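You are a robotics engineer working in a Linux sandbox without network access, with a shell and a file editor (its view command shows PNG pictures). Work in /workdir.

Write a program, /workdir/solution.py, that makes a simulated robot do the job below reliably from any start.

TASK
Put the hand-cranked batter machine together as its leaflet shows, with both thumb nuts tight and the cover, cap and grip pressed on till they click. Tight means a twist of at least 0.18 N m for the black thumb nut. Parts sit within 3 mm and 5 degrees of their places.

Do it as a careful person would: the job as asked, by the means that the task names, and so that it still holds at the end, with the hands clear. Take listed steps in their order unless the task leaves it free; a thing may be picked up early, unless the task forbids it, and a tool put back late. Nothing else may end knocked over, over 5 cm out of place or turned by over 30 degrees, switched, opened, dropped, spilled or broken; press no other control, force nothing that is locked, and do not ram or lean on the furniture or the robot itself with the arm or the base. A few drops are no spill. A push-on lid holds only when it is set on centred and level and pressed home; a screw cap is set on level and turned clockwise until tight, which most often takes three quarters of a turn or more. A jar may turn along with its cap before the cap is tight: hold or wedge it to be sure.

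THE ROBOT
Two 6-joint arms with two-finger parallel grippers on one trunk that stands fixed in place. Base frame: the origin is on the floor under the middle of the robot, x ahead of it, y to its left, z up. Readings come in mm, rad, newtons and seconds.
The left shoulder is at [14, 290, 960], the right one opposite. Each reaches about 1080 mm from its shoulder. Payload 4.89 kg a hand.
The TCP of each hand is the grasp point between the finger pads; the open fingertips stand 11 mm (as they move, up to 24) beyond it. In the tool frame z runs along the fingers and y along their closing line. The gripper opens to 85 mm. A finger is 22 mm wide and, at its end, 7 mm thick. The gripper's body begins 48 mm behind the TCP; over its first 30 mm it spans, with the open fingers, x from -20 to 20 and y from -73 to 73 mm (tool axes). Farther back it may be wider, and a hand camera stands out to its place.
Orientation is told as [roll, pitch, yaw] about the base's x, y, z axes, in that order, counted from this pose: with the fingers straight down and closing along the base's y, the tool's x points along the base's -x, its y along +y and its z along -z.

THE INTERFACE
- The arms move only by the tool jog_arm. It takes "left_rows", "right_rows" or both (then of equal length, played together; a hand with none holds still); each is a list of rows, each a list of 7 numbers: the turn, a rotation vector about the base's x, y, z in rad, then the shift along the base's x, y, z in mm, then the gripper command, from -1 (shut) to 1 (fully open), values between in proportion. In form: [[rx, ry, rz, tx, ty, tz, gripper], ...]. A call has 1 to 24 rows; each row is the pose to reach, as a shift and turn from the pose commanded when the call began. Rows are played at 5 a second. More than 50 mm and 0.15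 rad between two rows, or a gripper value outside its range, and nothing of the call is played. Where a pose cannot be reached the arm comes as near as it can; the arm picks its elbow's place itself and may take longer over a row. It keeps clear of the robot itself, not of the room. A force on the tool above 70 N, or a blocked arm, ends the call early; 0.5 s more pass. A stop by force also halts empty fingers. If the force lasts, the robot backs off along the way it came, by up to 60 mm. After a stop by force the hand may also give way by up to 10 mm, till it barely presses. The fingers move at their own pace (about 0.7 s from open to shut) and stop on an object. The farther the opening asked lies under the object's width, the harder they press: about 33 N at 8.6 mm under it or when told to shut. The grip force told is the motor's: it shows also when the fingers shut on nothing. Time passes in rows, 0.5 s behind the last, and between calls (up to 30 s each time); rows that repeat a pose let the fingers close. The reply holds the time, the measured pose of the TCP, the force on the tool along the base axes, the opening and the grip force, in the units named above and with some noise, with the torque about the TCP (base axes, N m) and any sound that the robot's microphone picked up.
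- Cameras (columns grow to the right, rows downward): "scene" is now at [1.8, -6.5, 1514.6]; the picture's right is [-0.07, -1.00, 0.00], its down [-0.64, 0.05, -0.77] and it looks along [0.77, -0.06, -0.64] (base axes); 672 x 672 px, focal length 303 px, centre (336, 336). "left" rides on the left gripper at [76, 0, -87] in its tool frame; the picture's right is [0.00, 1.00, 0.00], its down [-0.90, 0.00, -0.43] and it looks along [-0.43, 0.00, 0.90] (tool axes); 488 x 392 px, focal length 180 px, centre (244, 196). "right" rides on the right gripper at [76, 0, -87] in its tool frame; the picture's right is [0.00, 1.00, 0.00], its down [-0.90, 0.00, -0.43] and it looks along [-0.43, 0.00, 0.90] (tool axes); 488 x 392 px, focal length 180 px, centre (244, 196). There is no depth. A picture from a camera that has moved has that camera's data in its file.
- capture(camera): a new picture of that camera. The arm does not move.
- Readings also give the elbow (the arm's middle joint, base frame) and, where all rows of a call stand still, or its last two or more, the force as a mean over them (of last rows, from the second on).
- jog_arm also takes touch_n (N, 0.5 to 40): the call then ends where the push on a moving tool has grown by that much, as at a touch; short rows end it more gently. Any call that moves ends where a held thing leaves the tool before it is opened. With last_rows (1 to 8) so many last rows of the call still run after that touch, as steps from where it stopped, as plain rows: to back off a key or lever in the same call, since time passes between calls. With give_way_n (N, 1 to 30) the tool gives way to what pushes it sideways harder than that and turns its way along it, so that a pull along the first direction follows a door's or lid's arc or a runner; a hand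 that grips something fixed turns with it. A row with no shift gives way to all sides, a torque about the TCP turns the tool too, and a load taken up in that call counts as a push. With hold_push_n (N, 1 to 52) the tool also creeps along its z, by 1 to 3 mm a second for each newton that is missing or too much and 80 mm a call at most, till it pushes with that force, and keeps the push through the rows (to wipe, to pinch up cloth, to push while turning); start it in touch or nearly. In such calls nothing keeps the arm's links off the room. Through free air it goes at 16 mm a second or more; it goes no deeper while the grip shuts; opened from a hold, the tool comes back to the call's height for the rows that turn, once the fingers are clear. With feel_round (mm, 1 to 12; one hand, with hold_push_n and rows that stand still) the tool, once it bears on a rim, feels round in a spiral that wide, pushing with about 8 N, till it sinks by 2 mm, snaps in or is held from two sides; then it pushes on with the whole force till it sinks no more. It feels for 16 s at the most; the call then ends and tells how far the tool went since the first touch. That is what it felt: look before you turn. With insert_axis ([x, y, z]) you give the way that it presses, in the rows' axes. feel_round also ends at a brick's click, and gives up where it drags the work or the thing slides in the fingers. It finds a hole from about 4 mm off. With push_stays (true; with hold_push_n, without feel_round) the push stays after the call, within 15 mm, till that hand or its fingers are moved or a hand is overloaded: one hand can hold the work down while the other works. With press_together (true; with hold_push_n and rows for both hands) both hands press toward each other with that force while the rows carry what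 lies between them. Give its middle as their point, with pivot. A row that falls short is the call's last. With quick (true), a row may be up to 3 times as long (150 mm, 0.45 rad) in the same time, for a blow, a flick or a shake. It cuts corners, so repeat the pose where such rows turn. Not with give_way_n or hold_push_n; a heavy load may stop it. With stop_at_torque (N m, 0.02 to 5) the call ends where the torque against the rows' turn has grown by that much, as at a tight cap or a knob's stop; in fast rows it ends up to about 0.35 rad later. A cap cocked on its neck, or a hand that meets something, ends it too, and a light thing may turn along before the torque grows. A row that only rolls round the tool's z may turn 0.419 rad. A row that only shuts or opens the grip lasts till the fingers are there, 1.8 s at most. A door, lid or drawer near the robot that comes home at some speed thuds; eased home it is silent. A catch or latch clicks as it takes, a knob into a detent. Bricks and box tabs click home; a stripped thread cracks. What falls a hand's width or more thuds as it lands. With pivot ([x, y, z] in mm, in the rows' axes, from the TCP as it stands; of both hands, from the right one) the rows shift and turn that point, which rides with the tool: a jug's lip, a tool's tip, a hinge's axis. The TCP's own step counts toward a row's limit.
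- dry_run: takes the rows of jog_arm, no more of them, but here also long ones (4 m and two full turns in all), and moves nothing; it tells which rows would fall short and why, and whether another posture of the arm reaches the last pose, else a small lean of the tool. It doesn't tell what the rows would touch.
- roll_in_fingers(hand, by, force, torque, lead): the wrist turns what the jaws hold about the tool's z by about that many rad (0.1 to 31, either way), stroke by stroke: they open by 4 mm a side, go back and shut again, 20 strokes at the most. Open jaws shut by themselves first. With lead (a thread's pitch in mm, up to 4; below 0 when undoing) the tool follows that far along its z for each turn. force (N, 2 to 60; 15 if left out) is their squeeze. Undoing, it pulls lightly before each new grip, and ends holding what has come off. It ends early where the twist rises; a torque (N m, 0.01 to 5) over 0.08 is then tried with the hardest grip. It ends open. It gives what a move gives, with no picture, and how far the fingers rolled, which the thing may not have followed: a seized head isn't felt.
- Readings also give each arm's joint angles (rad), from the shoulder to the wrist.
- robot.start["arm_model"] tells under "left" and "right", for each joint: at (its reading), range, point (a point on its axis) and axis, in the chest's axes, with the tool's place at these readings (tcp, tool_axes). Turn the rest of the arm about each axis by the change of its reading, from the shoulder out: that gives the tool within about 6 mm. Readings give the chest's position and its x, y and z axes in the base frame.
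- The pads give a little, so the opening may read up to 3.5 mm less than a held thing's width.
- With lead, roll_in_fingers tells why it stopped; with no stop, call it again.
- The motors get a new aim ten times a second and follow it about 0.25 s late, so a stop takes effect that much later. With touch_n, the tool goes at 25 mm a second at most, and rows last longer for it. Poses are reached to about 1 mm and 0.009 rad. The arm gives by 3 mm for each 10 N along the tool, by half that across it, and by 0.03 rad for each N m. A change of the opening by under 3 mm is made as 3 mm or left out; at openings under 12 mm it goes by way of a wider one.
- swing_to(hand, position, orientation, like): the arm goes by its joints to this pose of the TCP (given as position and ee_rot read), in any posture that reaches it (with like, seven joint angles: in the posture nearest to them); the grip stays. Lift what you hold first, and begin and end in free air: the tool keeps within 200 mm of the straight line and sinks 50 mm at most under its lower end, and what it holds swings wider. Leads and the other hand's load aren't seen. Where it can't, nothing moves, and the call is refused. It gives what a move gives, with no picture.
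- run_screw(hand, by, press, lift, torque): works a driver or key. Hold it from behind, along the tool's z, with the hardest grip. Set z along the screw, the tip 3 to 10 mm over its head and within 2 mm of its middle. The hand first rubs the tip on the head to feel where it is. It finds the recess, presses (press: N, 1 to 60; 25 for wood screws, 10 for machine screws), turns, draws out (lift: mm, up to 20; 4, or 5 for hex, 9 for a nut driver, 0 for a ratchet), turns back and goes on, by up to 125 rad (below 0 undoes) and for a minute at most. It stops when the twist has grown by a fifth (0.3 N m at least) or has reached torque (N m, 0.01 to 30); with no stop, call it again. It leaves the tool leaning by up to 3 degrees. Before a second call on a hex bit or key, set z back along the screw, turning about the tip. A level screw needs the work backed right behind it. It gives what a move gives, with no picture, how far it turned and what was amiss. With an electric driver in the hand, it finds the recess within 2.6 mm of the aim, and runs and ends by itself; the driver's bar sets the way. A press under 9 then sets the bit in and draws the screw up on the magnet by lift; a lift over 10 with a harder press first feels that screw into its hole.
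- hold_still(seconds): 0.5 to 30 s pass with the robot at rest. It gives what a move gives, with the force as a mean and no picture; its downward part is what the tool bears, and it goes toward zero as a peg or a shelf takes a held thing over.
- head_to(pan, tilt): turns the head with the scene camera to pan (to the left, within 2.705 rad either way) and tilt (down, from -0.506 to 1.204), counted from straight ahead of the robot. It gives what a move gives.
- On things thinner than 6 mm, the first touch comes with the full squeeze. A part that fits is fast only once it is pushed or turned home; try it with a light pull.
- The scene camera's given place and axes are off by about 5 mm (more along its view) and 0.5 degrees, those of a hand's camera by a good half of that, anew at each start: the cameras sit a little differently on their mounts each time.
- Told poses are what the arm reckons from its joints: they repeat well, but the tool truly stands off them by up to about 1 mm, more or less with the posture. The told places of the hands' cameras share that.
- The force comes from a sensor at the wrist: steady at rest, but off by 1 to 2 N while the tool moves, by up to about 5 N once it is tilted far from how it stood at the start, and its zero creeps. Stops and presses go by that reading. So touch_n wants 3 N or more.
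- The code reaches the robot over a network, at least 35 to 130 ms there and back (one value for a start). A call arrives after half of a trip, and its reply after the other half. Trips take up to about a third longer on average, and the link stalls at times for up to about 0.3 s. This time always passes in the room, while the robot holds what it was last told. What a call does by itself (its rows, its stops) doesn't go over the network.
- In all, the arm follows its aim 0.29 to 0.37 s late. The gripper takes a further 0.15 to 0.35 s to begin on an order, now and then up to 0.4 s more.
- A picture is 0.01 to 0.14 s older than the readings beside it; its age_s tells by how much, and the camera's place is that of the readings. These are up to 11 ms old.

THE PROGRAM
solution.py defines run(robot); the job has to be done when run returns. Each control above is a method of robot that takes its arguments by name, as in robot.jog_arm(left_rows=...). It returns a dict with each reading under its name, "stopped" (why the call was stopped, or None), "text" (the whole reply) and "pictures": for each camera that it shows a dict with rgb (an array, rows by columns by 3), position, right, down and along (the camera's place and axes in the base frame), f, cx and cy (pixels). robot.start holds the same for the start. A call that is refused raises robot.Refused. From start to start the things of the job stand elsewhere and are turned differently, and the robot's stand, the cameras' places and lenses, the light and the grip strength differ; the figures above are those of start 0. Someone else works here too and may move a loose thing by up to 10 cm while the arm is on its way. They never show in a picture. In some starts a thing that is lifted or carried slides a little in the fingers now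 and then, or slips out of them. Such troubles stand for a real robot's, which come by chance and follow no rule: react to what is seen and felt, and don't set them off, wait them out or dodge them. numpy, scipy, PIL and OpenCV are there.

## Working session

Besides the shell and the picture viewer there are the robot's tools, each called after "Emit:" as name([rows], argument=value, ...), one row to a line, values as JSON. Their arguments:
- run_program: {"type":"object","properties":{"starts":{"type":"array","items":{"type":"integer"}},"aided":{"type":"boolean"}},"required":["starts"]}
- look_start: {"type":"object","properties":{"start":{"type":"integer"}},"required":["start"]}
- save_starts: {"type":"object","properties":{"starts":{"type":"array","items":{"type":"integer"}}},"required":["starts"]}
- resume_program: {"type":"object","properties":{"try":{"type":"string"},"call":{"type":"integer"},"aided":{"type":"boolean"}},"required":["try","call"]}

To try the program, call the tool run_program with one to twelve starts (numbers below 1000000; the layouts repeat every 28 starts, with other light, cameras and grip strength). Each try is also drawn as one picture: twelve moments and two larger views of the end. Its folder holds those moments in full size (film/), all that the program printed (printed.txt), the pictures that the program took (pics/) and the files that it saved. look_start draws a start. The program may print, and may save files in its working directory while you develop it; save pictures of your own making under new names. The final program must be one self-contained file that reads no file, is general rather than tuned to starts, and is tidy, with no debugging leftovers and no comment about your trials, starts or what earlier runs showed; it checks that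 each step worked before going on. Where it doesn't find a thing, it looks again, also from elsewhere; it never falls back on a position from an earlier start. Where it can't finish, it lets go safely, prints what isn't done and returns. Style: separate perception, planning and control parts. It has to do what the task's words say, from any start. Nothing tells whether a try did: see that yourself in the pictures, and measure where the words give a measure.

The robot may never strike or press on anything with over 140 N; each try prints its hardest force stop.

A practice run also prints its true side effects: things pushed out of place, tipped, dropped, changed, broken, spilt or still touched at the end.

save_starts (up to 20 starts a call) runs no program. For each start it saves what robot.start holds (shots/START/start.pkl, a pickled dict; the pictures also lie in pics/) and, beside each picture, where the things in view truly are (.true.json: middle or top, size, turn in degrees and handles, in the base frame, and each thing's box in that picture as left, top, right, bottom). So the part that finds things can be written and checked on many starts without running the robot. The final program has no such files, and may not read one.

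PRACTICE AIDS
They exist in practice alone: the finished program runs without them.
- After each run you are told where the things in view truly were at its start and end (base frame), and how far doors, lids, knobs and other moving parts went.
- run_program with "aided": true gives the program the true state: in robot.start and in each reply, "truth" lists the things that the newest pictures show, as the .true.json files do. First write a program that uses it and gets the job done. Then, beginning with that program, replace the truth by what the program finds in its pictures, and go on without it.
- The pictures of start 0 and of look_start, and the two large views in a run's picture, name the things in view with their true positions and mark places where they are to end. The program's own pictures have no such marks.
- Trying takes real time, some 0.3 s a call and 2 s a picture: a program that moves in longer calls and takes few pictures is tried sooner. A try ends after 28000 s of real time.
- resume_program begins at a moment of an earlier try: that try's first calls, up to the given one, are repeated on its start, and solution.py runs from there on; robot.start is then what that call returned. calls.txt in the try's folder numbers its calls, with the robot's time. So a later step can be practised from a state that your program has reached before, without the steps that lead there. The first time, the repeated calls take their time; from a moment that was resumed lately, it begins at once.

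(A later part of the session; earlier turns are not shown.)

```bash
cd /workdir && cat src/b_vision.py src/c_finding.py
```

```text
# ======================================================================================
# Perception: pictures, the hand cameras' mounts, and shapes fitted to the edges seen
# ======================================================================================

# Each surface's redness and yellowness, as shares of the table's brightness.
TINTS = {"table": (0, 0), "steel": (0, 0), "mirror": (0, 0), "black": (0, 0), "green": (-0.29, 0),
         "red": (0.6, 0.3), "gold": (0.15, 0.42), "wood": (0.3, 0.38), "brown": (0.29, 0.29),
         "cream": (0.05, 0.17), "clear": (-0.06, -0.09)}

# Each colour's brightness, with redness and yellowness as shares of it; and how far these may stray.
HUES = {"green": ((0.58, -0.45, -0.1), (0.5, 0.25, 0.3)), "red": ((0.45, 1.1, 0.6), (0.5, 0.55, 0.4)),
        "gold": ((0.6, 0.26, 0.7), (0.6, 0.2, 0.27)), "wood": ((0.6, 0.3, 0.44), (0.5, 0.15, 0.2)),
        "brown": ((0.45, 0.47, 0.46), (0.45, 0.2, 0.2)), "black": ((0.2, 0, 0), (0.28, 0.25, 0.25)),
        "clear": ((0.88, -0.07, -0.1), (0.6, 0.08, 0.08)), "cream": ((0.7, 0.07, 0.2), (0.6, 0.14, 0.14)),
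        "steel": ((0.85, 0, -0.02), (0.9, 0.12, 0.12))}

NOMINAL_MOUNT = motion((76.2, 0, -86.2), (0, -25.49 * DEG, 0)) @ pose(yaw=90 * DEG)

# Straight edges in the outline of one half of the open gripper: both ends, in the tool frame.
GRIPPER_EDGES = np.array([
    [11.94, -72.01, -54.07, 11.94, -73.69, -40.79], [7.28, -65.75, -32.58, 7.28, -60.81, -30.78],
    [7.14, -55.73, -21.45, 7.14, -55.65, -3.65], [10.73, -49.18, 1.59, 10.73, -49.15, 7.57],
    [11.02, -48.00, 8.02, 11.02, -42.56, 7.72], [7.36, -42.50, 11.30, -4.66, -42.50, 11.31],
    [-10.64, -42.50, 7.39, -10.67, -42.50, -23.98], [16.75, -30.78, -46.82, 16.75, -21.06, -58.17],
    [10.74, -14.79, -48.14, 10.73, -8.21, -48.14], [11.57, -7.14, -48.77, 8.46, -0.84, -48.77],
    [22.69, -36.43, -57.86, 22.69, -27.84, -67.28], [-12.14, -58.65, -56.70, -12.14, -60.56, -40.72],
]).reshape(-1, 2, 3)


def sample(image, pixels):
    """The image's values at an array of (column, row) places, of shape (a, b, 2)."""
    return cv2.remap(image, pixels.astype(np.float32), None, cv2.INTER_LINEAR, borderMode=cv2.BORDER_REPLICATE)


class View:
    """A picture with its camera's pose, as channels of brightness, redness and yellowness."""

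    def __init__(self, picture, mount=None, width=None):
        self.f = picture["f"]
        self.centre = np.array([picture["cx"], picture["cy"]]) - 0.5
        self.camera = np.eye(4)
        self.camera[:3] = np.c_[picture["right"], picture["down"], picture["along"], picture["position"]]
        rgb = np.asarray(picture["rgb"], np.float32)
        self.free = np.ones(rgb.shape[:2], np.uint8)
        if mount is not None:
            self.tool = self.camera @ inverse(NOMINAL_MOUNT)
            self.camera = self.tool @ mount
            self.mask_gripper(width)
        self.free = cv2.erode(self.free, np.ones((5, 5), np.uint8), borderValue=0)
        self.rgb = rgb / self.white(rgb)
        mix = np.float32([[1 / 3, 1, 0.5], [1 / 3, -1, 0.5], [1 / 3, 0, -1]])
        self.channels = self.rgb @ mix
        self.slopes = [ndimage.gaussian_filter(self.channels, (0.8, 0.8, 0), order=order)
                       for order in ((0, 1, 0), (1, 0, 0))]

    def mask_gripper(self, width):
        for half, corners in hand_links(width):
            points = [(x, *corner) for corner in corners for x in (half, -half)]
            pixels = np.round(self.project(carry(self.tool, points))).astype(np.int32)
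            cv2.fillConvexPoly(self.free, cv2.convexHull(pixels), 0)

    def white(self, rgb):
        """The colour of the grey table top: the usual one among the brighter pixels that fall on it."""
        rows, cols = np.multiply(np.nonzero(self.free[::4, ::4]), 4)
        places = self.on_plane(np.c_[cols, rows], TABLE)[:, :2]
        on_table = np.all((places > WORK_AREA[0] + 50) & (places < WORK_AREA[1] - 50), axis=1)
        pixels = cv2.blur(rgb, (5, 5))[rows, cols][on_table | (on_table.sum() < 200)] + 1
        return np.median(pixels[pixels.min(1) >= np.percentile(pixels.min(1), 50)], axis=0)

    def likeness(self, colour, pixels):
        """How much the picture has this colour at these places, from 0 to 1."""
        hue = sample(self.channels, pixels)
        hue[..., 1:] /= np.maximum(hue[..., :1], 0.15)
        usual, stray = HUES[colour]
        return np.clip(1.5 - (((hue - usual) / stray) ** 2).sum(-1), 0, 1)

    def project(self, points):
        local = (points - self.camera[:3, 3]) @ self.camera[:3, :3]
        return local[..., :2] / np.maximum(local[..., 2:], 5.0) * self.f + self.centre

    def rays(self, pixels):
        flat = (np.asarray(pixels, float) - self.centre) / self.f
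        return np.concatenate([flat, np.ones_like(flat[..., :1])], -1) @ self.camera[:3, :3].T

    def on_plane(self, pixels, height, frame=np.eye(4)):
        """Where these pixels' rays reach a height of the frame, in that frame."""
        eye = carry(inverse(frame), self.camera[:3, 3])
        rays = self.rays(pixels) @ frame[:3, :3]
        return eye + rays * ((height - eye[2]) / np.minimum(rays[..., 2], -1e-3))[..., None]

    def shows(self, pixels):
        limit = np.array(self.free.shape[::-1]) - 1
        index = np.clip(np.round(pixels), 0, limit).astype(int)
        return self.free[index[..., 1], index[..., 0]] > 0


def peaks(profiles, offsets, pull=0.0):
    """The place and height of the best peak in each row; pull favours those near the middle."""
    inner = profiles[:, 1:-1]
    is_peak = (inner >= profiles[:, :-2]) & (inner > profiles[:, 2:]) & (inner > 0)
    best = np.argmax(is_peak * inner / (1 + pull * offsets[1:-1] ** 2), axis=1)
    rows = np.arange(len(best))
    before, top, after = (profiles[rows, best + k] for k in range(3))
    fraction = np.clip(0.5 * (before - after) / np.minimum(before - 2 * top + after, -1e-9), -1, 1)
    return offsets[best + 1] + fraction * (offsets[1] - offsets[0]), top * is_peak[rows, best]


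def robust_solve(misses, weights, spread, softness, start):
    """The parameters, each held near zero by its spread, that make the misses (pixels) least."""
    scaled = start / spread
    for _ in range(6):
        now = misses(scaled * spread)
        slopes = np.array([misses((scaled + 1e-3 * e) * spread) - now for e in np.eye(len(spread))]) / 1e-3
        trust = weights / (1 + (now / softness) ** 2)
        scaled = scaled - np.linalg.solve((slopes * trust) @ slopes.T + np.eye(len(spread)),
                                          slopes @ (trust * now) + scaled)
    return scaled * spread


def find_mount(picture):
    """The camera's true pose in the tool frame, from the open gripper's outline; and its support."""
    view = View(picture)
    view.camera = NOMINAL_MOUNT
    bright = np.asarray(picture["rgb"], np.float32).max(2)
    edges = np.r_[GRIPPER_EDGES, GRIPPER_EDGES[:, ::-1] * [1, -1, 1]]
    along = np.repeat(edges[:, 1] - edges[:, 0], 10, axis=0)
    points = np.repeat(edges[:, 0], 10, axis=0) + along * np.tile(np.linspace(0.05, 0.95, 10), len(edges))[:, None]
    tangents = unit(view.project(points + 0.01 * along) - view.project(points))
    normals = tangents[:, ::-1] * [1, -1]

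    shifts = np.array(list(itertools.product(np.arange(-12, 12.1, 1.5), repeat=3)))
    pixels = view.project(points - shifts[:, None])
    contrast = sample(bright, pixels + 3 * normals) - sample(bright, pixels - 3 * normals)
    error = np.r_[shifts[np.argmax(np.clip(contrast, 0, 60).sum(1))], np.zeros(4)]

    def outline(values):
        view.camera = motion(NOMINAL_MOUNT[:3, 3] + values[:3], values[3:6])
        view.camera[:3, :3] = view.camera[:3, :3] @ NOMINAL_MOUNT[:3, :3]
        return view.project(points) + values[6] * normals

    def misses(values):
        return ((outline(values) - seen) * normals).sum(1)

    for reach in (5, 3, 3):
        offsets = np.arange(-reach, reach + 0.1, 0.25)
        lines = outline(error)[:, None] + normals[:, None] * offsets[:, None]
        profiles = sum(sample(bright, lines + k * tangents[:, None]) for k in (-0.7, 0, 0.7)) / 3
        found, strength = peaks(ndimage.gaussian_filter1d(profiles, 2.8, axis=1, order=1), offsets)
        seen = outline(error) + normals * found[:, None]
        error = robust_solve(misses, 10 * np.clip(strength / 5, 0, 1), np.array([5, 5, 5, 0.005, 0.005, 0.005, 0.3]),
                             reach / 12, error)
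    support = np.mean((np.abs(misses(error)) < 0.4) & (strength > 1))
    return view.camera, support


class Edges:
    """The edges that a part would show in a view, with the other parts before and behind it."""

    FINE = 3

    def __init__(self, view, part, others=(), most=700):
        self.view = view
        self.points, self.normals = np.zeros((0, 3)), np.zeros((0, 2))
        self.contrast, self.colours = np.zeros((0, 3)), np.zeros(0, str)
        own = view.project(part.corners())
        corner = np.maximum(np.floor(own.min(0)) - 4, 0)
        far_corner = np.minimum(np.ceil(own.max(0)) + 4, view.free.shape[::-1])
        size = (far_corner - corner).astype(int) * self.FINE
        if size.min() > 8 * self.FINE:
            spans = [(other, view.project(other.corners()[::5])) for other in others]
            slices = self.stack(part, [other for other, span in spans
                                       if np.all(span.max(0) > corner) and np.all(span.min(0) < far_corner)])
            order = np.zeros(size[::-1], np.uint16)
            for number, piece in enumerate(slices, 1):
                cv2.fillPoly(order, [np.round((line - corner) * self.FINE * 16).astype(np.int32) for line in piece[5]],
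                             number, shift=4)
            self.trace(order, corner, slices, part, most)

    def stack(self, part, others):
        """All slices from the bottom up, in which order they hide each other from above."""
        slices = []
        for owner, each in enumerate([part, *others]):
            for z, colour, is_top, outlines in SHAPES[each.kind]:
                if colour != "clear" or owner == 0:
                    origin = each.pose[:3, 3] + z * each.pose[:3, 2]
                    lines = [self.view.project(origin + line @ each.pose[:3, :2].T) for line in outlines]
                    slices.append((origin[2], owner, z, colour, is_top, lines))
        return sorted(slices, key=lambda piece: piece[0])

    def trace(self, order, corner, slices, part, most):
        names = list(TINTS)
        owner = np.array([-1] + [s[1] for s in slices])
        height = np.array([0.0] + [s[2] for s in slices])
        colour = np.array([0] + [names.index(s[3]) for s in slices])
        face = (2 * colour + [False, *(s[4] for s in slices)] + 32 * (owner == 0)).astype(np.uint8)
        faces, rim = face[order], 3 * self.FINE
        inside = np.zeros(order.shape, bool)
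        inside[rim:-rim, rim:-rim] = True
        over = np.zeros(order.shape, bool)
        for axis, way in itertools.product((0, 1), (1, -1)):
            over |= (np.roll(faces, way, axis) != faces) & (np.roll(order, way, axis) < order)
        rows, cols = np.nonzero(over & inside & (faces >= 32))
        visible = np.nonzero(self.view.shows(np.c_[cols, rows] / self.FINE + corner))[0]
        chosen = np.random.default_rng(0).permutation(visible)[:min(most, len(visible) // 2)]
        rows, cols = rows[chosen], cols[chosen]

        disc = np.array([p for p in itertools.product(range(-3, 4), repeat=2) if np.hypot(*p) < 3.3])
        alike = faces[rows[:, None] + disc[:, 1], cols[:, None] + disc[:, 0]] == faces[rows, cols][:, None]
        normals = unit(-(alike @ disc.astype(float)))

        def beside(pixels):
            step = np.round(normals * pixels * self.FINE).astype(int)
            return order[rows + step[:, 1], cols + step[:, 0]]

        front, back, farther, within = order[rows, cols], beside(0.7), beside(2), beside(-2)
        tints = np.array([(-1.0 * (name == "black"), *TINTS[name]) for name in names])
        contrast = tints[colour[back]] - tints[colour[front]]
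        tinted = np.linalg.norm(contrast, axis=1) > 0.15
        alone = (face[farther] == face[back]) & (face[within] == face[front])
        outer = (owner[back] != 0) & (owner[farther] != 0)
        mirror = names.index("mirror")
        keep = ((alone | outer | tinted & (colour[farther] == colour[back])) & (face[back] != face[front])
                & (colour[front] != mirror) & (colour[back] != mirror))
        pixels = np.c_[cols, rows][keep] / self.FINE + corner
        self.points = self.view.on_plane(pixels, height[front[keep]], part.pose)
        self.normals = normals[keep]
        self.contrast = (unit(contrast) * tinted[:, None])[keep]
        self.colours = np.array(names)[colour[front[keep]]]

    def strength(self, pixels):
        """How much the picture has the expected edge at these places: a row for each edge point."""
        slope = sum(sample(self.view.slopes[k], pixels) * self.normals[:, k, None, None] for k in (0, 1))
        expected = (slope * self.contrast[:, None]).sum(2)
        any_kind = np.linalg.norm(slope * [0.7, 1, 1], axis=2)
        return np.where(self.contrast.any(1)[:, None], expected, any_kind) * self.view.shows(pixels)

    def pixels(self, frame):
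        return self.view.project(carry(frame, self.points))

    def match(self, frame, reach):
        """Finds the picture's edge next to each edge point."""
        offsets = np.arange(-reach - 0.5, reach + 0.6, 0.5)
        start = self.pixels(frame)
        found, strength = peaks(self.strength(start[:, None] + self.normals[:, None] * offsets[:, None]),
                                offsets, pull=2 / reach ** 2)
        self.seen = start + self.normals * found[:, None]
        self.weights = np.clip((strength - 0.008) / 0.04, 0, 1)

    def misses(self, frame):
        return ((self.pixels(frame) - self.seen) * self.normals).sum(1)

    def colouring(self, frame):
        """How well the picture has the part's colours inside its edges; bare metal and glass take any."""
        inside = self.pixels(frame)[:, None] - self.normals[:, None] * np.array([1.0, 2.0, 3.5])[:, None]
        shares = [self.view.likeness(colour, inside[self.colours == colour]).max(1)
                  for colour in set(self.colours) - {"steel", "clear"}]
        return float(np.concatenate(shares).mean()) if shares else 1.0


def search(view, part, others, reach, yaws=(0.0,), axes=(0, 1)):
    """The best pose within reach along two of the part's axes, and among these turns; and its score."""
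    step = distance(view.camera, part.pose) / view.f
    steps = np.arange(-np.ceil(reach / step), np.ceil(reach / step) + 1) * step
    shifts = np.array(list(itertools.product(steps, repeat=2))) @ part.pose[:3, list(axes)].T
    best = (part.pose, 0.0)
    for yaw in yaws:
        frame = part.pose @ pose(yaw=yaw)
        edges = Edges(view, part.at(frame), others, most=300)
        if len(edges.points) >= 15:
            strength = edges.strength(view.project(carry(frame, edges.points)[:, None] + shifts))
            scores = np.tanh(strength / 0.06).mean(0)
            if scores.max() > best[1]:
                best = (motion(shifts[np.argmax(scores)]) @ frame, float(scores.max()))
    return best


def refine(views, part, others, spread, reaches=(3, 2, 1.5)):
    """Fits the pose to the edges; the spread tells how free each of its six ways is.

    Gives the pose and the share of the edges that the pictures bear out.
    """
    spread = np.r_[np.maximum(spread, 1e-6), 0.15]
    error = np.zeros(7)

    def frame(values):
        return part.pose @ motion(values[:3], values[3:6])

    def misses(values):
        return np.concatenate([edges.misses(frame(values)) for edges in sets]) + values[6]

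    for reach in reaches:
        sets = [Edges(view, part.at(frame(error)), others) for view in views]
        sets = [edges for edges in sets if len(edges.points) >= 15]
        if not sets:
            return part.pose, 0.0
        for edges in sets:
            edges.match(frame(error), reach)
        weights = np.concatenate([edges.weights for edges in sets])
        error = robust_solve(misses, weights, spread, reach / 3, error)
    return frame(error), float(np.mean((np.abs(misses(error)) < 0.8) & (weights > 0.15)))


# ======================================================================================
# Perception: finding the things on the table and keeping track of them
# ======================================================================================

# What each thing is spotted by: the height and colour of its widest face, and that face's period.
FACES = {"stand": (BASE_TOP, "green", 180), "bowl": (91, "cream", 0), "bridge": (PLATE, "green", 180),
         "holder": (HOLDER_TOP, "wood", 180), "large gear": (12, "red", 20), "small gear": (12, "gold", 40),
         "nut": (9, "black", 0), "grip": (22, "brown", 0), "cap": (7, "red", 0), "cover": (27, "clear", 180),
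         "crank": (CRANK_TOP, "steel", 360)}
PAIRS = ("nut", "small gear")

# Red (1) and green (-1) spots of the leaflet's print: across the sheet, and up it.
LEAFLET_SPOTS = np.array([
    [-66, 18, 1], [-164, 22, 1], [150, 48, 1], [50, 76, 1], [-10, 88, 1], [50, 134, 1], [152, 146, 1], [-64, 48, 1],
    [-194, 24, -1], [70, 26, -1], [186, 34, -1], [116, 36, -1], [20, 38, -1], [116, 62, -1], [186, 62, -1],
    [-136, 110, -1], [-36, 110, -1], [166, 110, -1], [46, 112, -1], [-174, 118, -1]])


def ground_grid(cell, height):
    x, y = np.meshgrid(*(np.arange(low, high, cell) for low, high in WORK_AREA.T))
    return np.stack([x, y, np.full_like(x, height)], -1)


def along_outline(outline, step):
    """Points at even steps round a closed outline."""
    closed = np.r_[outline, outline[:1]]
    lengths = np.r_[0, np.cumsum(np.linalg.norm(np.diff(closed, axis=0), axis=1))]
    stations = np.linspace(0, lengths[-1], max(4, int(lengths[-1] / step)), endpoint=False)
    return np.stack([np.interp(stations, lengths, column) for column in closed.T], -1)


def face_pattern(outlines, half):
    """Kernels for a face, given in cells: its area against its surround, and its edges' directions."""
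    area = np.zeros((2 * half + 1, 2 * half + 1), np.float32)
    cv2.fillPoly(area, [np.round(outlines[0] + half).astype(np.int32)], 1)
    surround = cv2.dilate(area, np.ones((7, 7))) - cv2.dilate(area, np.ones((3, 3)))
    edges = np.zeros(area.shape, np.complex64)
    for outline in outlines:
        points = along_outline(outline, 0.5)
        tangents = unit(np.roll(points, -1, 0) - np.roll(points, 1, 0)) @ [1, 1j]
        cols, rows = np.round(points + half).astype(int).T
        np.add.at(edges, (rows, cols), -tangents ** 2)
    edges /= np.abs(edges).sum()
    return area / area.sum() - surround / surround.sum(), edges.real, edges.imag


def spot(view, kind, foot, count=3):
    """The likeliest upright poses of a part anywhere in the view, each with a score up to 1."""
    height, colour, period = FACES[kind]
    outlines = min(SHAPES[kind], key=lambda piece: abs(piece[0] - height) - 0.1 * piece[2])[3]
    middle = (outlines[0].max(0) + outlines[0].min(0)) / 2
    radius = np.linalg.norm(outlines[0] - middle, axis=1).max()
    cell = 3.0 if radius > 50 else 2.0
    grid = ground_grid(cell, foot + height)
    pixels = view.project(grid)
    shown = view.shows(pixels)
    plan = sample(view.channels, pixels)
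    slope = (ndimage.gaussian_filter(plan, (0.8, 0.8, 0), order=(0, 1, 0))
             + 1j * ndimage.gaussian_filter(plan, (0.8, 0.8, 0), order=(1, 0, 0)))
    edges = (slope ** 2).sum(2) / ((np.abs(slope) ** 2).sum(2) + 0.025 ** 2) * shown
    likeness = view.likeness(colour, pixels) * shown
    layers = (0 * likeness, 2 * edges.real * likeness, 2 * edges.imag * likeness) if colour == "steel" \
        else (likeness, edges.real, edges.imag)
    yaws = np.arange(0, max(period * DEG, 1e-6), 2 * cell / radius)
    scores = np.array([sum(cv2.filter2D(layer.astype(np.float32), -1, kernel, borderType=cv2.BORDER_CONSTANT)
                           for layer, kernel in zip(layers, face_pattern(
                               [(line - middle) @ pose(yaw=yaw)[:2, :2].T / cell for line in outlines],
                               int(radius / cell) + 5))) for yaw in yaws]) / 2
    best = scores.max(0)
    rows, cols = np.nonzero((best == ndimage.maximum_filter(best, 2 * int(radius / cell) + 1)) & (best > 0.25))
    places = sorted(zip(best[rows, cols], rows, cols), reverse=True)[:count]
    return [(pose(*grid[row, col, :2], foot, yaws[scores[:, row, col].argmax()]) @ pose(*-middle), float(score))
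            for score, row, col in places]


def upright(kind, height=0.0):
    """The spread of a fit that keeps a part upright."""
    return 5, 5, height, 0, 0, 0 if kind in ROUND else 0.1


def locate(view, part, others, reach=5.0, yaws=(0.0,), spread=None):
    """A part's pose near where it is thought to be, and how sure the picture makes that (0 to 1)."""
    frame, _ = search(view, part, others, reach, yaws)
    frame, support = refine([view], part.at(frame), others, spread or upright(part.kind))
    edges = Edges(view, part.at(frame), others, most=200)
    return frame, support * min(1.0, 2 * edges.colouring(frame))


def find_leaflet(views):
    """The pose of the middle of the leaflet's lower edge, or None."""
    across, up, sign = LEAFLET_SPOTS.T
    spots = np.c_[across, up * np.sin(LEAFLET_LEAN), up * np.cos(LEAFLET_LEAN)]
    places = ground_grid(6.0, TABLE).reshape(-1, 3)
    best = (0.3, None)
    for yaw in np.arange(-130, -49, 2) * DEG:
        points = places[:, None] + carry(pose(yaw=yaw), spots)
        total, count = 0.0, 0.0
        for view in views:
            pixels = view.project(points)
            shown = view.shows(pixels)
            total = total + np.clip(sample(view.channels[..., 1], pixels) * sign / 0.08, -1, 1) * shown
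            count = count + shown
        agreement = total / np.maximum(count, 1)
        scores = np.minimum(agreement[:, sign > 0].mean(1), agreement[:, sign < 0].mean(1))
        if scores.max() > best[0]:
            best = (scores.max(), pose(*places[scores.argmax()], yaw))
    note("leaflet", best[0])
    return best[1]
```

```bash
cd /workdir && cat w/dev.py w/logwrap.py w/last.sh w/exlib.py w/ex.sh w/lib0.py w/t8.py w/e8.py
```

```text
import sys,glob,pickle,time,json,os
sys.path.insert(0,'/workdir/w')
from PIL import Image,ImageDraw
from vt import ld,tile
note=print
for _f in sorted(glob.glob('/workdir/src/[a-e]*.py')): exec(compile(open(_f).read(),_f,'exec'))
np.set_printoptions(precision=2,suppress=True,linewidth=170)
def overlay(view,part,others=(),size=480,label='',pad=8):
    e=Edges(view,part,others,most=3000);px=e.pixels(part.pose)
    if not len(px): px=np.array([[0,0],[487,391]])
    c=(px.min(0)+px.max(0))/2;h=(px.max(0)-px.min(0)).max()/2+pad;s=size/2/h
    M=np.array([[s,0,size/2-c[0]*s],[0,s,size/2-c[1]*s]])
    im=Image.fromarray(cv2.warpAffine((np.clip(view.rgb*.65,0,1)**.8*255).astype('u1'),M,(size,size),flags=cv2.INTER_CUBIC));d=ImageDraw.Draw(im)
    for p,k in zip(px,e.contrast.any(1)):
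        x,y=M@[*p,1];d.point((round(x),round(y)),fill=(0,255,255) if k else (255,0,255))
    d.text((2,2),label,fill=(255,255,0));return im
def fmt(T): return '%.2f %.2f %.2f yaw %.2f tilt %.2f'%(*T[:3,3],yaw_of(T)/DEG,tilt_of(T)/DEG)
def load(run):
    log,fits=pickle.load(open(sorted(glob.glob(f'/workdir/runs/{run}*'))[0]+'/log.pkl','rb'))
    for n,k,r in log:
        for p in r.get('pictures',{}).values(): p['rgb']=cv2.imdecode(p['rgb'],1)
    return log,fits
def shots(log):
    out=[];last=None
    for i,(n,k,r) in enumerate(log):
        if 'left_position' in r:last=r
        if n=='capture': c=k['camera'];out.append(dict(i=i,side=c,pic=r['pictures'][c],width=last.get(c+'_width'),truth=r.get('truth'),last=last))
    return out
KINDS={'batter machine stand':'stand','enamel batter bowl':'bowl','gear bridge':'bridge','paddle beater':'beater','small gear':'small gear','large gear':'large gear','crank arm':'crank','black thumb nut':'nut','gear cover':'cover','red hub cap':'cap','wooden crank grip':'grip','beater holder':'holder'}
def true_parts(things):
    out=[]
    for t in things:
        k=KINDS.get(t['name'])
        if not k:continue
        T=pose(*t['centre'][:2],t['foot_top_z'][0]+(92 if k=='beater' else 0),t['yaw']*DEG)@pose(-25.5 if k=='crank' else 0)
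        if not any(p.kind==k and distance(p.pose,T)<3 for p in out):out.append(Part(k,T))
    return out
def surveys(pat='runs/01[34]_*'):
    for d in sorted(glob.glob(pat)):
        S=shots(load(d[5:])[0]);things=sum((s['truth'] for s in S),[])
        M={s['side']:find_mount(s['pic'])[0] for s in S[:2]}
        yield d[9:],[View(s['pic'],M[s['side']],85) for s in S],true_parts(things),things

# ---- development wrapper
import pickle as _pk, builtins as _b, traceback as _tb, time as _time
class _Log:
    def __init__(s, robot):
        s._r = robot; s.start = robot.start; s.Refused = robot.Refused; s.log = [('start', {}, robot.start)]; s.last = robot.start
        s.f = open('calls_log.txt', 'w')
    def __getattr__(s, name):
        def call(**kw):
            try: r = getattr(s._r, name)(**kw)
            except s.Refused as e:
                print('REFUSED', name, e); raise
            s.log.append((name, kw, r))
            if 'left_position' in r:
                s.last = r
                h = kw.get('hand') or ('left' if 'left_rows' in kw else 'right')
                rows = kw.get(h + '_rows', [[0] * 7])
                ex = {k: (v[:110] if isinstance(v, str) else v) for k, v in r.items() if v and not k.startswith(('stopped in', 'left_', 'right_', 'left joints', 'right joints', 'chest', 'head', 'text', 'truth', 'time_s', 'pictures'))}
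                line = '#%d %.1fs %s %s n%d %s %s | p %s r %s F %s T %s w %.1f gf %.0f %s' % (len(s.log) - 1, r['time_s'], name[:4], h[0], len(rows), [round(x, 2) for x in rows[-1]], {k: v for k, v in kw.items() if 'rows' not in k and k != 'hand'} or '', r[h + '_position'], r[h + '_ee_rot'], r[h + '_force'], r[h + '_wrist_torque'], r[h + '_width'], r[h + '_finger_force'], ex or '')
            else: line = '#%d %s %s' % (len(s.log) - 1, name, str(kw)[:60])
            s.f.write(line + '\n'); s.f.flush()
            return r
        return call
_run = run
_L = None
_FITS = []
def print(*a):
    _b.print(*a)
    if _L: _L.f.write('>> ' + ' '.join(map(str, a)) + '\n')
def note(*a):
    _L.f.write('   ' + ' '.join(map(str, a)) + '\n')
def fmt(T): return '%.2f %.2f %.2f yaw %.2f tilt %.2f' % (*T[:3, 3], yaw_of(T) / DEG, tilt_of(T) / DEG)
def run(robot):
    global _L
    _L = _Log(robot); t = _time.time()
    try: _run(_L)
    except Exception: note(_tb.format_exc()); print('CRASH', _tb.format_exc().splitlines()[-1])
    finally:
        print('real time %.0f cpu %.0f' % (_time.time() - t, _time.process_time()))
        for n, k, r in _L.log:
            for p in r.get('pictures', {}).values(): p['rgb'] = cv2.imencode('.png', np.asarray(p['rgb']))[1]
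        _pk.dump((_L.log, _FITS), open('log.pkl', 'wb')); _L.f.close()
#!/bin/bash
d=$(ls -d /workdir/runs/${1:-}*|tail -1); sed -E "s/ \[[^]]*\] (\{[^|]*)? ?\| / \1| /; s/stopped in row/row/; s/the force on the tool changed by as much.*/touch/; s/, /,/g" $d/calls_log.txt | grep -v "capture {" | cut -c1-260
DOWN=np.diag([-1.,1,-1,1])
def tool(x,y,z,yaw=0.,lean=0.): return pose(x,y,z,yaw)@motion(turn=(0,-lean,0))@DOWN
class Arm:
    def __init__(s,robot,side):
        s.r=robot;s.side=side;s.read(robot.start);s.asked=s.width if s.last[side+'_finger_force']<5 else 0;s.mount=None
    def read(s,r):
        s.last=r;s.pose=np.eye(4);s.pose[:3,3]=r[s.side+'_position'];s.pose[:3,:3]=Rotation.from_euler('xyz',r[s.side+'_ee_rot']).as_matrix();s.pose=s.pose@DOWN
        s.width=r[s.side+'_width'];s.force=np.array(r[s.side+'_force']);return r
    def play(s,poses,base,**kw):
        rows=[[*map(float,turn_between(base,p)),*map(float,p[:3,3]-base[:3,3]),float(min(1,s.asked/42.5-1))] for p in poses]
        return s.read(s.r.jog_arm(**{s.side+'_rows':rows},**kw))
    def go(s,*targets,w=None,step=40,hold=0,astep=.14,**kw):
        if w is not None:s.asked=w
        path=[];a=s.pose
        for b in targets:
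            rv=turn_between(a,b);n=int(max(1,np.ceil(distance(a,b)/step),np.ceil(np.linalg.norm(rv)/astep)))
            for k in range(1,n+1):
                p=motion(turn=rv*k/n)@a;p[:3,3]=a[:3,3]+(b-a)[:3,3]*k/n;path.append(p)
            a=b
        path+=[a]*hold;base=s.pose
        for i in range(0,len(path),24):
            r=s.play(path[i:i+24],base,**kw);base=path[i:i+24][-1]
            if r['stopped']:break
        return r
    def settle(s,t,n=3):
        for k in range(n):
            e=t[:3,3]-s.pose[:3,3];a=turn_between(s.pose,t);note('err',e.round(2),(a/DEG).round(2))
            if np.linalg.norm(e)<.25 and np.linalg.norm(a)<.003:break
            s.go(t,hold=1)
    def grip(s,w): return s.go(w=w,hold=1)
    def calib(s):
        s.mount,sup=find_mount(s.r.capture(camera=s.side)['pictures'][s.side]);note('mount',sup,s.mount.round(4).tolist())
    def look(s):
        r=s.r.capture(camera=s.side);s.truth=r.get('truth',[])
        v=View(r['pictures'][s.side],s.mount,s.width);return v
    def tell(s,*names):
        for t in s.truth:
            if any(n in t['name'] for n in names): note('TRUTH',t['name'],t['centre'],t['yaw'],t['tilt'],t['foot_top_z'],{k:v for k,v in t.items() if k not in('name','centre','yaw','tilt','foot_top_z','size')} or '')
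def fit(v,kind,T,others=(),reach=4,spread=(5,5,0,0,0,.1)):
    p=Part(kind,T);T,sc=search(v,p,others,reach);T,sup=refine([v],p.at(T),others,spread);note('fit',kind,fmt(T),'%.2f %.2f'%(sc,sup));return T
def tr(things,name,k=0):
    t=[t for t in things if name in t['name']][k];return pose(*t['centre'][:2],t['foot_top_z'][0],t['yaw']*DEG)
def pickup(A,kind,T,G,w,name,spread=(5,5,0,0,0,.1),top=960):
    A.go(at_height(A.pose,top),at_height(T@G,top),raised(T@G,45),w=w,hold=1);v=A.look();T=fit(v,kind,T,spread=spread)
    A.go(T@G,step=25,hold=1);v=A.look();T=fit(v,kind,T,spread=spread);A.grip(0);v=A.look();T=fit(v,kind,T,spread=spread);G=inverse(T)@v.tool;note('G',fmt(G@DOWN))
    A.go(at_height(A.pose,top),hold=1);v=A.look();fit(v,kind,v.tool@inverse(G),spread=spread);A.tell(name);return G
def putdown(A,kind,goal,G,above,name,oth=(),touch=6,top=960):
    A.go(at_height(goal@G,top),raised(goal@G,above),hold=1);v=A.look();fit(v,kind,v.tool@inverse(G),oth);A.tell(name);note('goal',fmt(goal),fmt(goal@G@DOWN))
    A.go(raised(goal@G,-4),step=2,touch_n=touch);v=A.look();A.tell(name);return A.pose[2,3]-(goal@G)[2,3]
def leave(A,kind,goal,w,name,oth=()):
    A.grip(w);A.go(raised(A.pose,30),hold=1);v=A.look();A.tell(name);fit(v,kind,goal,oth,spread=(3,3,3,0,0,.1))
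#!/bin/bash
cd /workdir; cat src/a_geometry.py src/b_vision.py w/exlib.py $1 w/logwrap.py > solution.py
import numpy as np, pickle, time
from scipy.spatial.transform import Rotation as Rot
R0=np.diag([-1.,1,-1])
def rpy(r=0,p=0,y=0): return Rot.from_euler('xyz',[r,p,y]).as_matrix()@R0
class Arm:
    def __init__(s,robot,side):
        s.r=robot;s.side=side;s.last=robot.start
        s.sync(); s.g=robot.start[side+'_width']/42.5-1
    def sync(s):
        s.p=np.array(s.last[s.side+'_position'],float); s.R=rpy(*s.last[s.side+'_ee_rot'])
    def move(s,p=None,R=None,w=None,step=40,astep=.14,hold=0,show=False,**kw):
        p=s.p if p is None else np.array(p,float); R=s.R if R is None else R
        if w is not None: s.g=float(np.clip(w/42.5-1,-1,1))
        rv=Rot.from_matrix(R@s.R.T).as_rotvec(); d=p-s.p
        n=int(max(1,np.ceil(np.linalg.norm(d)/step),np.ceil(np.linalg.norm(rv)/astep)))
        fr=[(i+1)/n for i in range(n)]+[1]*hold; f0=0
        while fr:
            ch,fr=fr[:24],fr[24:]
            rows=[[*map(float,rv*(f-f0)),*map(float,d*(f-f0)),s.g] for f in ch]; f0=ch[-1]
            s.last=s.r.jog_arm(**{s.side+'_rows':rows},**kw)
            if show: print(s.last['text'])
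            if s.last['stopped']:
                print('STOP',s.last['stopped']); s.sync(); return s.last
        s.p=p;s.R=R
        e=np.array(s.last[s.side+'_position'])-p
        if np.linalg.norm(e)>4: print('off',e); s.sync()
        return s.last
    def snap(s,name):
        r=s.r.capture(camera=s.side)
        pickle.dump(r,open(name+'.pkl','wb')); return r
def stretch(side,p,R):
    sg=1 if side=='left' else -1
    z=R[:,2]; W=np.array(p)-242*z-np.array([60,420*sg,960.])
    d=np.hypot(W[0],W[1]); a=np.arctan2(W[1],W[0])+sg*np.arcsin(134/d)
    l=np.array([-np.sin(a),np.cos(a),0]); ax=np.cross(z,l); ax/=np.linalg.norm(ax)
    return np.linalg.norm(W+sg*134*l-100*ax)
CAM=np.array([76,0,-87.])
exec(open('w/dev.py').read())
R={k:([],[]) for k in FACES};tt={k:0 for k in FACES};best={k:[] for k in FACES}
for n,V,P,things in surveys():
    t=time.time();L=find_leaflet(V);print(n,fmt(L@pose(0,96.5)),[(t['centre'],t['yaw']) for t in things if 'machine leaflet' in t['name']][:1],time.time()-t)
    for k in FACES:
        b={}
        for i,v in enumerate(V):
            t=time.time();C=spot(v,k,752 if k=='bridge' else 740);tt[k]+=time.time()-t
            for T,sc in C:
                T2,q=locate(v,Part(k,T),[])
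                d,j=min((distance(T2,p.pose),j) for j,p in enumerate(P) if p.kind==k)
                R[k][d>4].append((round(sc*q,2),round(sc,2),round(q,2),n[5:],i,*T2[:2,3].astype(int).tolist(),round(d)))
                if d<4:b[j]=max(b.get(j,(0,)),R[k][0][-1])
        best[k]+=[b.get(j,(0,n)) for j,p in enumerate(P) if p.kind==k]
for k in R: print(k,'t %.2f'%(tt[k]/32),'\n  worst best',sorted(best[k])[:2],'\n  false',sorted(R[k][1])[::-1][:3])
def run(robot):
    R=Arm(robot,'right');L=Arm(robot,'left')
    for a,b in (((780,200),(780,-150)),((820,20),(880,-350))):
        if a[1]==200: L.go(tool(*a,1030),hold=1);R.go(tool(*b,1030),hold=1)
        else: R.go(tool(*b,1030),hold=1);L.go(tool(*a,1030),hold=1)
        robot.capture(camera='left');robot.capture(camera='right')
```

View /workdir/start0/pics/000_scene.png

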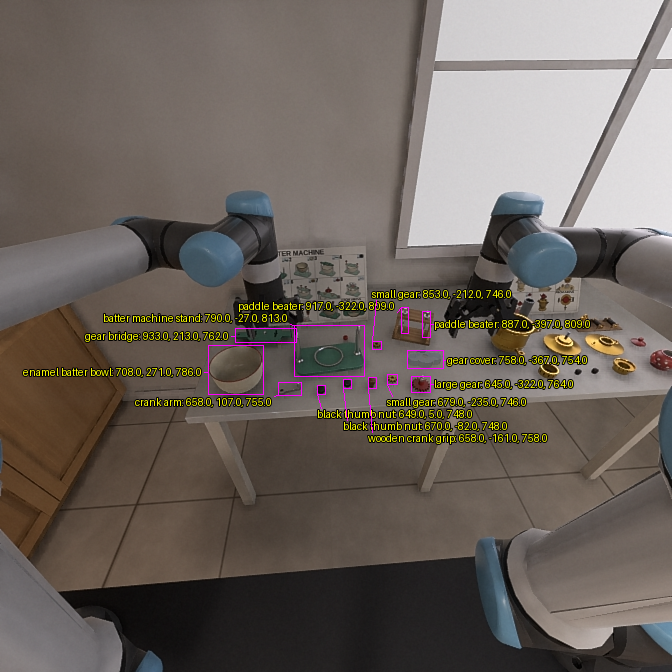

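```bash
cd /workdir && for f in w/e1.py w/e2.py w/e3.py w/e4.py w/e5.py w/e6.py w/e7.py; do echo "== $f"; cat $f; done; ls shots | head -40; ls runs/012_start0; ls pics | head
```

```text
== w/e1.py
def run(robot):
    L=Arm(robot,'left');R=Arm(robot,'right');T=robot.start['truth']
    bowl=tr(T,'bowl');stand=tr(T,'stand');bridge=tr(T,'bridge')
    L.go(tool(*stand[:2,3],930),hold=1);L.calib();v=L.look();stand=fit(v,'stand',stand)
    yaw=yaw_of(stand);bowl=pose(*bowl[:3,3],yaw)
    G=tool(0,-79,92+24-22)
    L.go(at_height(bowl@G,930),raised(bowl@G,40),w=40,hold=1);v=L.look();bowl=fit(v,'bowl',bowl,spread=(5,5,0,0,0,0))
    L.go(bowl@G,hold=1);L.settle(bowl@G);L.grip(0);L.go(hold=2);v=L.look();L.tell('bowl');fit(v,'bowl',bowl,spread=(5,5,5,.1,.1,0))
    L.go(raised(bowl@G,170),step=25,hold=3);v=L.look();L.tell('bowl');B=fit(v,'bowl',raised(bowl,170),spread=(5,5,5,.1,.1,0));B=fit(v,'bowl',B,spread=(5,5,5,.1,.1,0))
    G=inverse(B)@v.tool;goal=raised(stand,14)
    L.go(raised(goal@G,156),step=30,hold=1);v=L.look();L.tell('bowl');B=fit(v,'bowl',raised(goal,156),spread=(5,5,5,.1,.1,0))
    G=inverse(B)@v.tool
    L.go(raised(goal@G,15),step=25,hold=1);L.settle(raised(goal@G,15));v=L.look();L.tell('bowl');B=fit(v,'bowl',raised(goal,15),spread=(5,5,5,.1,.1,0));fit(v,'stand',stand,[Part('bowl',B)])
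    L.go(raised(goal@G,-6),step=2,touch_n=4);v=L.look();L.tell('bowl');fit(v,'bowl',goal,spread=(5,5,5,.1,.1,0))
    L.grip(30);L.go(at_height(L.pose,930),hold=1);v=L.look();L.tell('bowl','stand');B=fit(v,'bowl',goal,spread=(5,5,5,.1,.1,0));stand=fit(v,'stand',stand,[Part('bowl',B)])
    G=tool(0,0,15-5)
    L.go(at_height(bridge@G,910),raised(bridge@G,40),w=85,hold=1);v=L.look();bridge=fit(v,'bridge',bridge);L.tell('bridge')
    L.go(bridge@G,hold=1);L.settle(bridge@G);L.grip(0);L.go(hold=2);v=L.look();fit(v,'bridge',bridge,spread=(5,5,5,.1,.1,.1))
    L.go(raised(bridge@G,150),step=25,hold=3);v=L.look();L.tell('bridge');C=fit(v,'bridge',v.tool@inverse(G),spread=(5,5,5,.1,.1,.1));note(fmt(inverse(C)@v.tool@DOWN))
    goal=raised(stand,SHOULDER)
    L.go(raised(goal@G,40),step=30,hold=1);L.settle(raised(goal@G,32));v=L.look();L.tell('bridge');C=fit(v,'bridge',v.tool@inverse(G),[Part('bowl',B),Part('stand',stand)],spread=(5,5,5,.1,.1,.1));G=inverse(C)@v.tool;note(fmt(G@DOWN))
    fit(v,'stand',stand,[Part('bowl',B),Part('bridge',C)])
    L.settle(raised(goal@G,28))
    L.go(raised(goal@G,-4),step=2,touch_n=6);L.go(hold=3);v=L.look();L.tell('bridge','stand');C=fit(v,'bridge',v.tool@inverse(G),[Part('bowl',B),Part('stand',stand)],spread=(5,5,5,.1,.1,.1))
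    L.grip(85);L.go(raised(L.pose,40),hold=1);v=L.look();L.tell('bridge','stand');fit(v,'bridge',C,[Part('bowl',B),Part('stand',stand)],spread=(5,5,5,.1,.1,.1))
== w/e2.py
def run(robot):
    L=Arm(robot,'left');R=Arm(robot,'right')
    bridge=pose(790.9,-27.4,864,-83.94*DEG);stand=pose(790.3,-27.2,740,-83.9*DEG)
    L.calib();v=L.look();oth=[Part('bowl',raised(stand,16)),Part('stand',stand)];bridge=fit(v,'bridge',bridge,oth,spread=(5,5,5,0,0,.1));yaw=yaw_of(bridge)
    stand=fit(v,'stand',stand,[oth[0],Part('bridge',bridge)])
    nut=pose(649,5,740,yaw);G=tool(0,0,3+fingertip(27))
    L.go(at_height(nut@G,930),raised(nut@G,45),w=50,hold=1);v=L.look();nut=fit(v,'nut',nut,spread=(5,5,0,0,0,0))
    L.go(nut@G,step=25,hold=1);v=L.look();fit(v,'nut',nut,spread=(5,5,0,0,0,0));L.grip(0);v=L.look();fit(v,'nut',nut,spread=(5,5,0,0,0,0))
    L.go(at_height(nut@G,940),hold=1);v=L.look();L.tell('nut');N=fit(v,'nut',v.tool@inverse(G),spread=(5,5,0,0,0,0));G=inverse(N)@v.tool;note(fmt(G@DOWN))
    goal=stand@pose(-POST_X,0,STUD_TOP)
    L.go(at_height(goal@G,940),raised(goal@G,5),hold=1);v=L.look();L.tell('nut')
    r=L.go(raised(goal@G,-15),step=1.5,touch_n=5);print(r['text']);L.go(hold=2);v=L.look();L.tell('nut')
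    for k in range(6):
        r=L.read(robot.roll_in_fingers(hand='left',by=3.0,lead=1.25,torque=0.3));print(r['text']);v=L.look();L.tell('nut','stand')
        if r['stopped']:break
== w/e3.py
def run(robot):
    L=Arm(robot,'left');R=Arm(robot,'right')
    key="left joints allow a turn about the tool's z of"
    L.go(w=42,hold=1);c=tool(779.3,76.5,L.pose[2,3]-5,yaw_of(L.pose@DOWN));L.go(c,hold=1)
    def roll(a,dz,**kw):
        n=int(np.ceil(abs(a)/.41));rows=[[0,0,-a*k/n,0,0,-dz*k/n,L.asked/42.5-1] for k in range(1,n+1)]
        return L.read(robot.jog_arm(left_rows=rows,**kw))
    for k in range(2):
        a=L.last[key];note(a);roll(min(a)+.15,0);L.grip(24);a=L.last[key];a=max(a)-.15
        try: roll(a,a/2/np.pi*1.25,stop_at_torque=.1)
        except robot.Refused: roll(a,0,stop_at_torque=.1)
        L.grip(42)
    r=L.read(robot.roll_in_fingers(hand='left',by=25.0,lead=1.25,torque=0.3));print(r['text'].split('head pan')[1])
    L.truth=robot.capture(camera='left')['truth'];L.tell('nut','stand')
== w/e4.py
def run(robot):
    L=Arm(robot,'left');R=Arm(robot,'right');R.calib()
    L.go(raised(L.pose,60),tool(600,330,1000),w=85)
    bridge=pose(790.9,-27.4,864,-83.94*DEG);stand=pose(790.2,-27.0,740,-83.9*DEG);yaw=yaw_of(stand)
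    nut=pose(670,-82,740,0);G=tool(0,0,3+fingertip(27))
    R.go(at_height(nut@G,930),raised(nut@G,45),w=50,hold=1);v=R.look();nut=fit(v,'nut',nut,spread=(5,5,0,0,0,0))
    R.go(nut@G,step=25,hold=1);R.grip(0);v=R.look();nut=fit(v,'nut',nut,spread=(5,5,0,0,0,0));G=inverse(nut)@v.tool;note(fmt(G@DOWN))
    goal=stand@pose(POST_X,0,STUD_TOP,-yaw)
    R.go(at_height(nut@G,940),pose(-25)@raised(goal@G,10),hold=1);v=R.look()
    oth=[Part('bowl',raised(stand,16)),Part('stand',stand)];bridge=fit(v,'bridge',bridge,oth,spread=(5,5,5,0,0,.1))
    R.go(raised(goal@G,3),hold=1)
    R.go(raised(goal@G,-15),step=1.5,touch_n=5);v=R.look();R.tell('nut')
    key="right joints allow a turn about the tool's z of"
    def roll(a,dz,**kw):
        n=int(np.ceil(abs(a)/.41));rows=[[0,0,-a*k/n,0,0,-dz*k/n,R.asked/42.5-1] for k in range(1,n+1)]
        return R.read(robot.jog_arm(right_rows=rows,**kw))
    tot=0
    while 1:
        a=min(max(R.last[key])-.15,35-tot);tot+=a
        r=roll(a,a/2/np.pi*1.25,stop_at_torque=.1);R.grip(40)
        if tot>=34.9 or r['stopped']:break
        roll(min(R.last[key])+.15,0);R.grip(24)
    R.read(robot.roll_in_fingers(hand='right',by=25.0,lead=1.25,torque=0.3));v=R.look();R.tell('nut')
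    R.go(raised(R.pose,60));R.go(tool(*R.pose[:3,3],0),w=40)
    holder=pose(902,-359.5,740,-112*DEG)
    for s in(-1,1):
        B=holder@pose(s*SLOT_X,0,HOLDER_TOP);G=tool(0,0,9,np.pi/2,20*DEG)@pose(z=-25)
        R.go(at_height(B@G,960),raised(B@G,30),hold=1);v=R.look();holder=fit(v,'holder',holder);B=fit(v,'beater',B,[Part('holder',holder)])
        R.go(B@G,step=20,hold=1);v=R.look();B=fit(v,'beater',B,[Part('holder',holder)]);R.grip(0);v=R.look();B2=fit(v,'beater',B,[Part('holder',holder)]);G=inverse(B2)@v.tool
        R.go(raised(R.pose,110),step=15);R.go(raised(R.pose,45),hold=1);v=R.look();R.tell('beater');fit(v,'beater',v.tool@inverse(G))
        goal=bridge@pose(s*SLOT_X,0,PLATE);goal[2,3]=874
        R.go(raised(goal@G,125),raised(goal@G,100),hold=1);v=R.look();R.tell('beater');fit(v,'beater',v.tool@inverse(G))
        R.go(raised(goal@G,20),step=5,touch_n=5);v=R.look();R.tell('beater');note('goal',fmt(goal@G))
        R.go(raised(goal@G,-3),step=2,touch_n=5);v=R.look();R.tell('beater')
        R.grip(30);R.go(raised(R.pose,30),hold=1);v=R.look();R.tell('beater');fit(v,'beater',goal,[Part('bridge',bridge)],spread=(3,3,3,0,0,.1));R.go(at_height(R.pose,960),w=40)
== w/e5.py
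def run(robot):
    R=Arm(robot,'right');R.grip(85);R.calib()
    bridge=pose(790.9,-27.4,864,-83.94*DEG);B=[Part('bridge',bridge)]
    for s,T,a in((-1,pose(679,-235,740,-64*DEG),170),(1,pose(853,-212,740,-83*DEG),90)):
        b=bridge@pose(s*SLOT_X,0,PLATE);R.go(b@tool(0,45,45,np.pi/2),w=60,hold=1);v=R.look();b=fit(v,'beater',b,B);R.tell('beater')
        G=pickup(R,'small gear',T,tool(0,0,2+fingertip(31),a*DEG),50,'small')
        goal=b@pose(0,0,COLLAR,0 if s>0 else np.pi)
        if s<0:R.go(tool(*R.pose[:3,3],0))
        gap=putdown(R,'small gear',goal,G,24,'small',B+[Part('beater',b)]);note('gap',gap)
        if gap>2: r=R.go(hold=2,hold_push_n=8,feel_round=3);print(r['text'].split('head pan')[1])
        leave(R,'small gear',goal,42,'small',B+[Part('beater',b)])
    G=pickup(R,'large gear',pose(645,-322,740,-113*DEG),tool(0,0,29+fingertip(10),np.pi/2),35,'large',top=990)
    goal=raised(bridge,PLATE)
    gap=putdown(R,'large gear',goal,G,22,'gear',B,top=990);note('gap',gap)
    leave(R,'large gear',goal,35,'gear',B)
== w/e6.py
def press(R,name):
    for k in range(14):
        r=R.play([raised(R.pose,-1)]*2,R.pose)
        if r['stopped'] or 'click' in r['text'] or R.force[2]>46:break
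    print(r['text'].split('head pan')[1],[k for k in r if 'ound' in k]);v=R.look();R.tell(name)
    R.play([raised(R.pose,max(0,R.force[2])*.3)]*2,R.pose)
def run(robot):
    R=Arm(robot,'right');L=Arm(robot,'left');R.grip(85);R.calib();L.calib()
    bridge=pose(790.9,-27.4,864,-83.94*DEG);B=[Part('bridge',bridge)];top=raised(bridge,PLATE);B+=[Part('large gear',top)]
    G=pickup(R,'cover',pose(758,-367,740,-90*DEG),tool(0,0,8+fingertip(69),0),85,'cover',top=980)
    gap=putdown(R,'cover',top,G,52,'cover',B,top=980);note('gap',gap)
    press(R,'cover')
    leave(R,'cover',top,85,'cover',B)
    R.go(at_height(R.pose,1000),tool(600,-330,1000))
    G=pickup(L,'crank',pose(652.3,131.8,740,-77*DEG),tool(27,0,1.5+fingertip(15),0),40,'crank arm',top=980)
    goal=raised(top,28)
    gap=putdown(L,'crank',goal,G,24,'crank arm',B,top=980);note('gap',gap)
    leave(L,'crank',goal,35,'crank arm',B);B+=[Part('crank',goal)]
    L.go(at_height(L.pose,1020),tool(600,330,1020))
    for kind,T,h,w,g,ab in(('cap',pose(904,-98,740),3,19,raised(top,38.5),14),('grip',pose(658,-161,740),14,26,goal@pose(54,0,9),24)):
        G=pickup(R,kind,T,tool(0,0,h+fingertip(w),0),w+24,kind,top=1020)
        g=pose(*g[:3,3]);gap=putdown(R,kind,g,G,ab,kind,B,top=1020,touch=4);note('gap',gap)
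        press(R,kind);leave(R,kind,g,w+20,kind,B)
    R.tell('crank','gear')
== w/e7.py
def press(R,top,name):
    R.go(tool(*top[:2],top[2]+25+8),hold=1);R.grip(0);R.go(raised(R.pose,-16),step=2,touch_n=4)
    for f in(15,25,35,45,52):
        r=R.go(hold=4,hold_push_n=f)
        if r.get('heard'):break
    R.go(hold=2);R.go(raised(R.pose,5));R.go(raised(R.pose,-16),step=2,touch_n=4);R.go(raised(R.pose,30));R.grip(60);v=R.look();R.tell(name,'crank arm');return v
def run(robot):
    R=Arm(robot,'right');L=Arm(robot,'left');R.grip(85);R.calib()
    bridge=pose(790.9,-27.4,864,-83.94*DEG);B=[Part('bridge',bridge)];top=raised(bridge,PLATE);B+=[Part('large gear',top)]
    R.go(raised(R.pose,20));press(R,(797,-82,950),'grip')
    T=pose(905,-98,740);G=tool(0,0,3+fingertip(19),np.pi/2)
    R.go(tool(800,-200,1010,np.pi/2),tool(860,-190,930,np.pi/2),tool(905,-130,860,np.pi/2),raised(T@G,40),w=36,hold=1,touch_n=8);v=R.look();T=fit(v,'cap',T,spread=(5,5,0,0,0,0))
    R.go(T@G,hold=1,step=5,touch_n=5);R.grip(0);v=R.look();T=fit(v,'cap',T,spread=(5,5,0,0,0,0));G=inverse(T)@v.tool
    R.go(raised(T@G,40),tool(905,-130,860,np.pi/2),tool(860,-190,930,np.pi/2),tool(800,-200,1010,np.pi/2))
    g=pose(*raised(top,38.5)[:3,3],-np.pi/2);g=pose(*raised(top,38.5)[:3,3]);gap=putdown(R,'cap',g,G,14,'cap',B,top=1010,touch=4);note('gap',gap)
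    R.grip(35);R.go(raised(R.pose,50));v=R.look();R.tell('cap');press(R,(790.9,-27.4,929),'cap')
    R.go(tool(640,-200,1000,-np.pi/2,0),tool(640,-120,1050,-np.pi/2,0));R.grip(85)
    R.go(tool(640,-100,1100,0,0),tool(640,-100,1100,np.pi/2,0),tool(640,-60,1130,np.pi/2,55*DEG))
    for y in(0,-np.pi/2,np.pi/2):
        L.go(tool(640,120,1000,y),w=85,hold=1);R.look();L.go(tool(640,120,1000,0))
0
1
10
11
12
13
14
15
16
17
18
19
2
20
21
22
23
24
25
26
27
28
29
3
30
31
32
33
34
35
36
37
38
39
4
40
41
42
43
44
calls.txt
calls_log.txt
film
film.png
log.pkl
pics
printed.txt
solution.py
```

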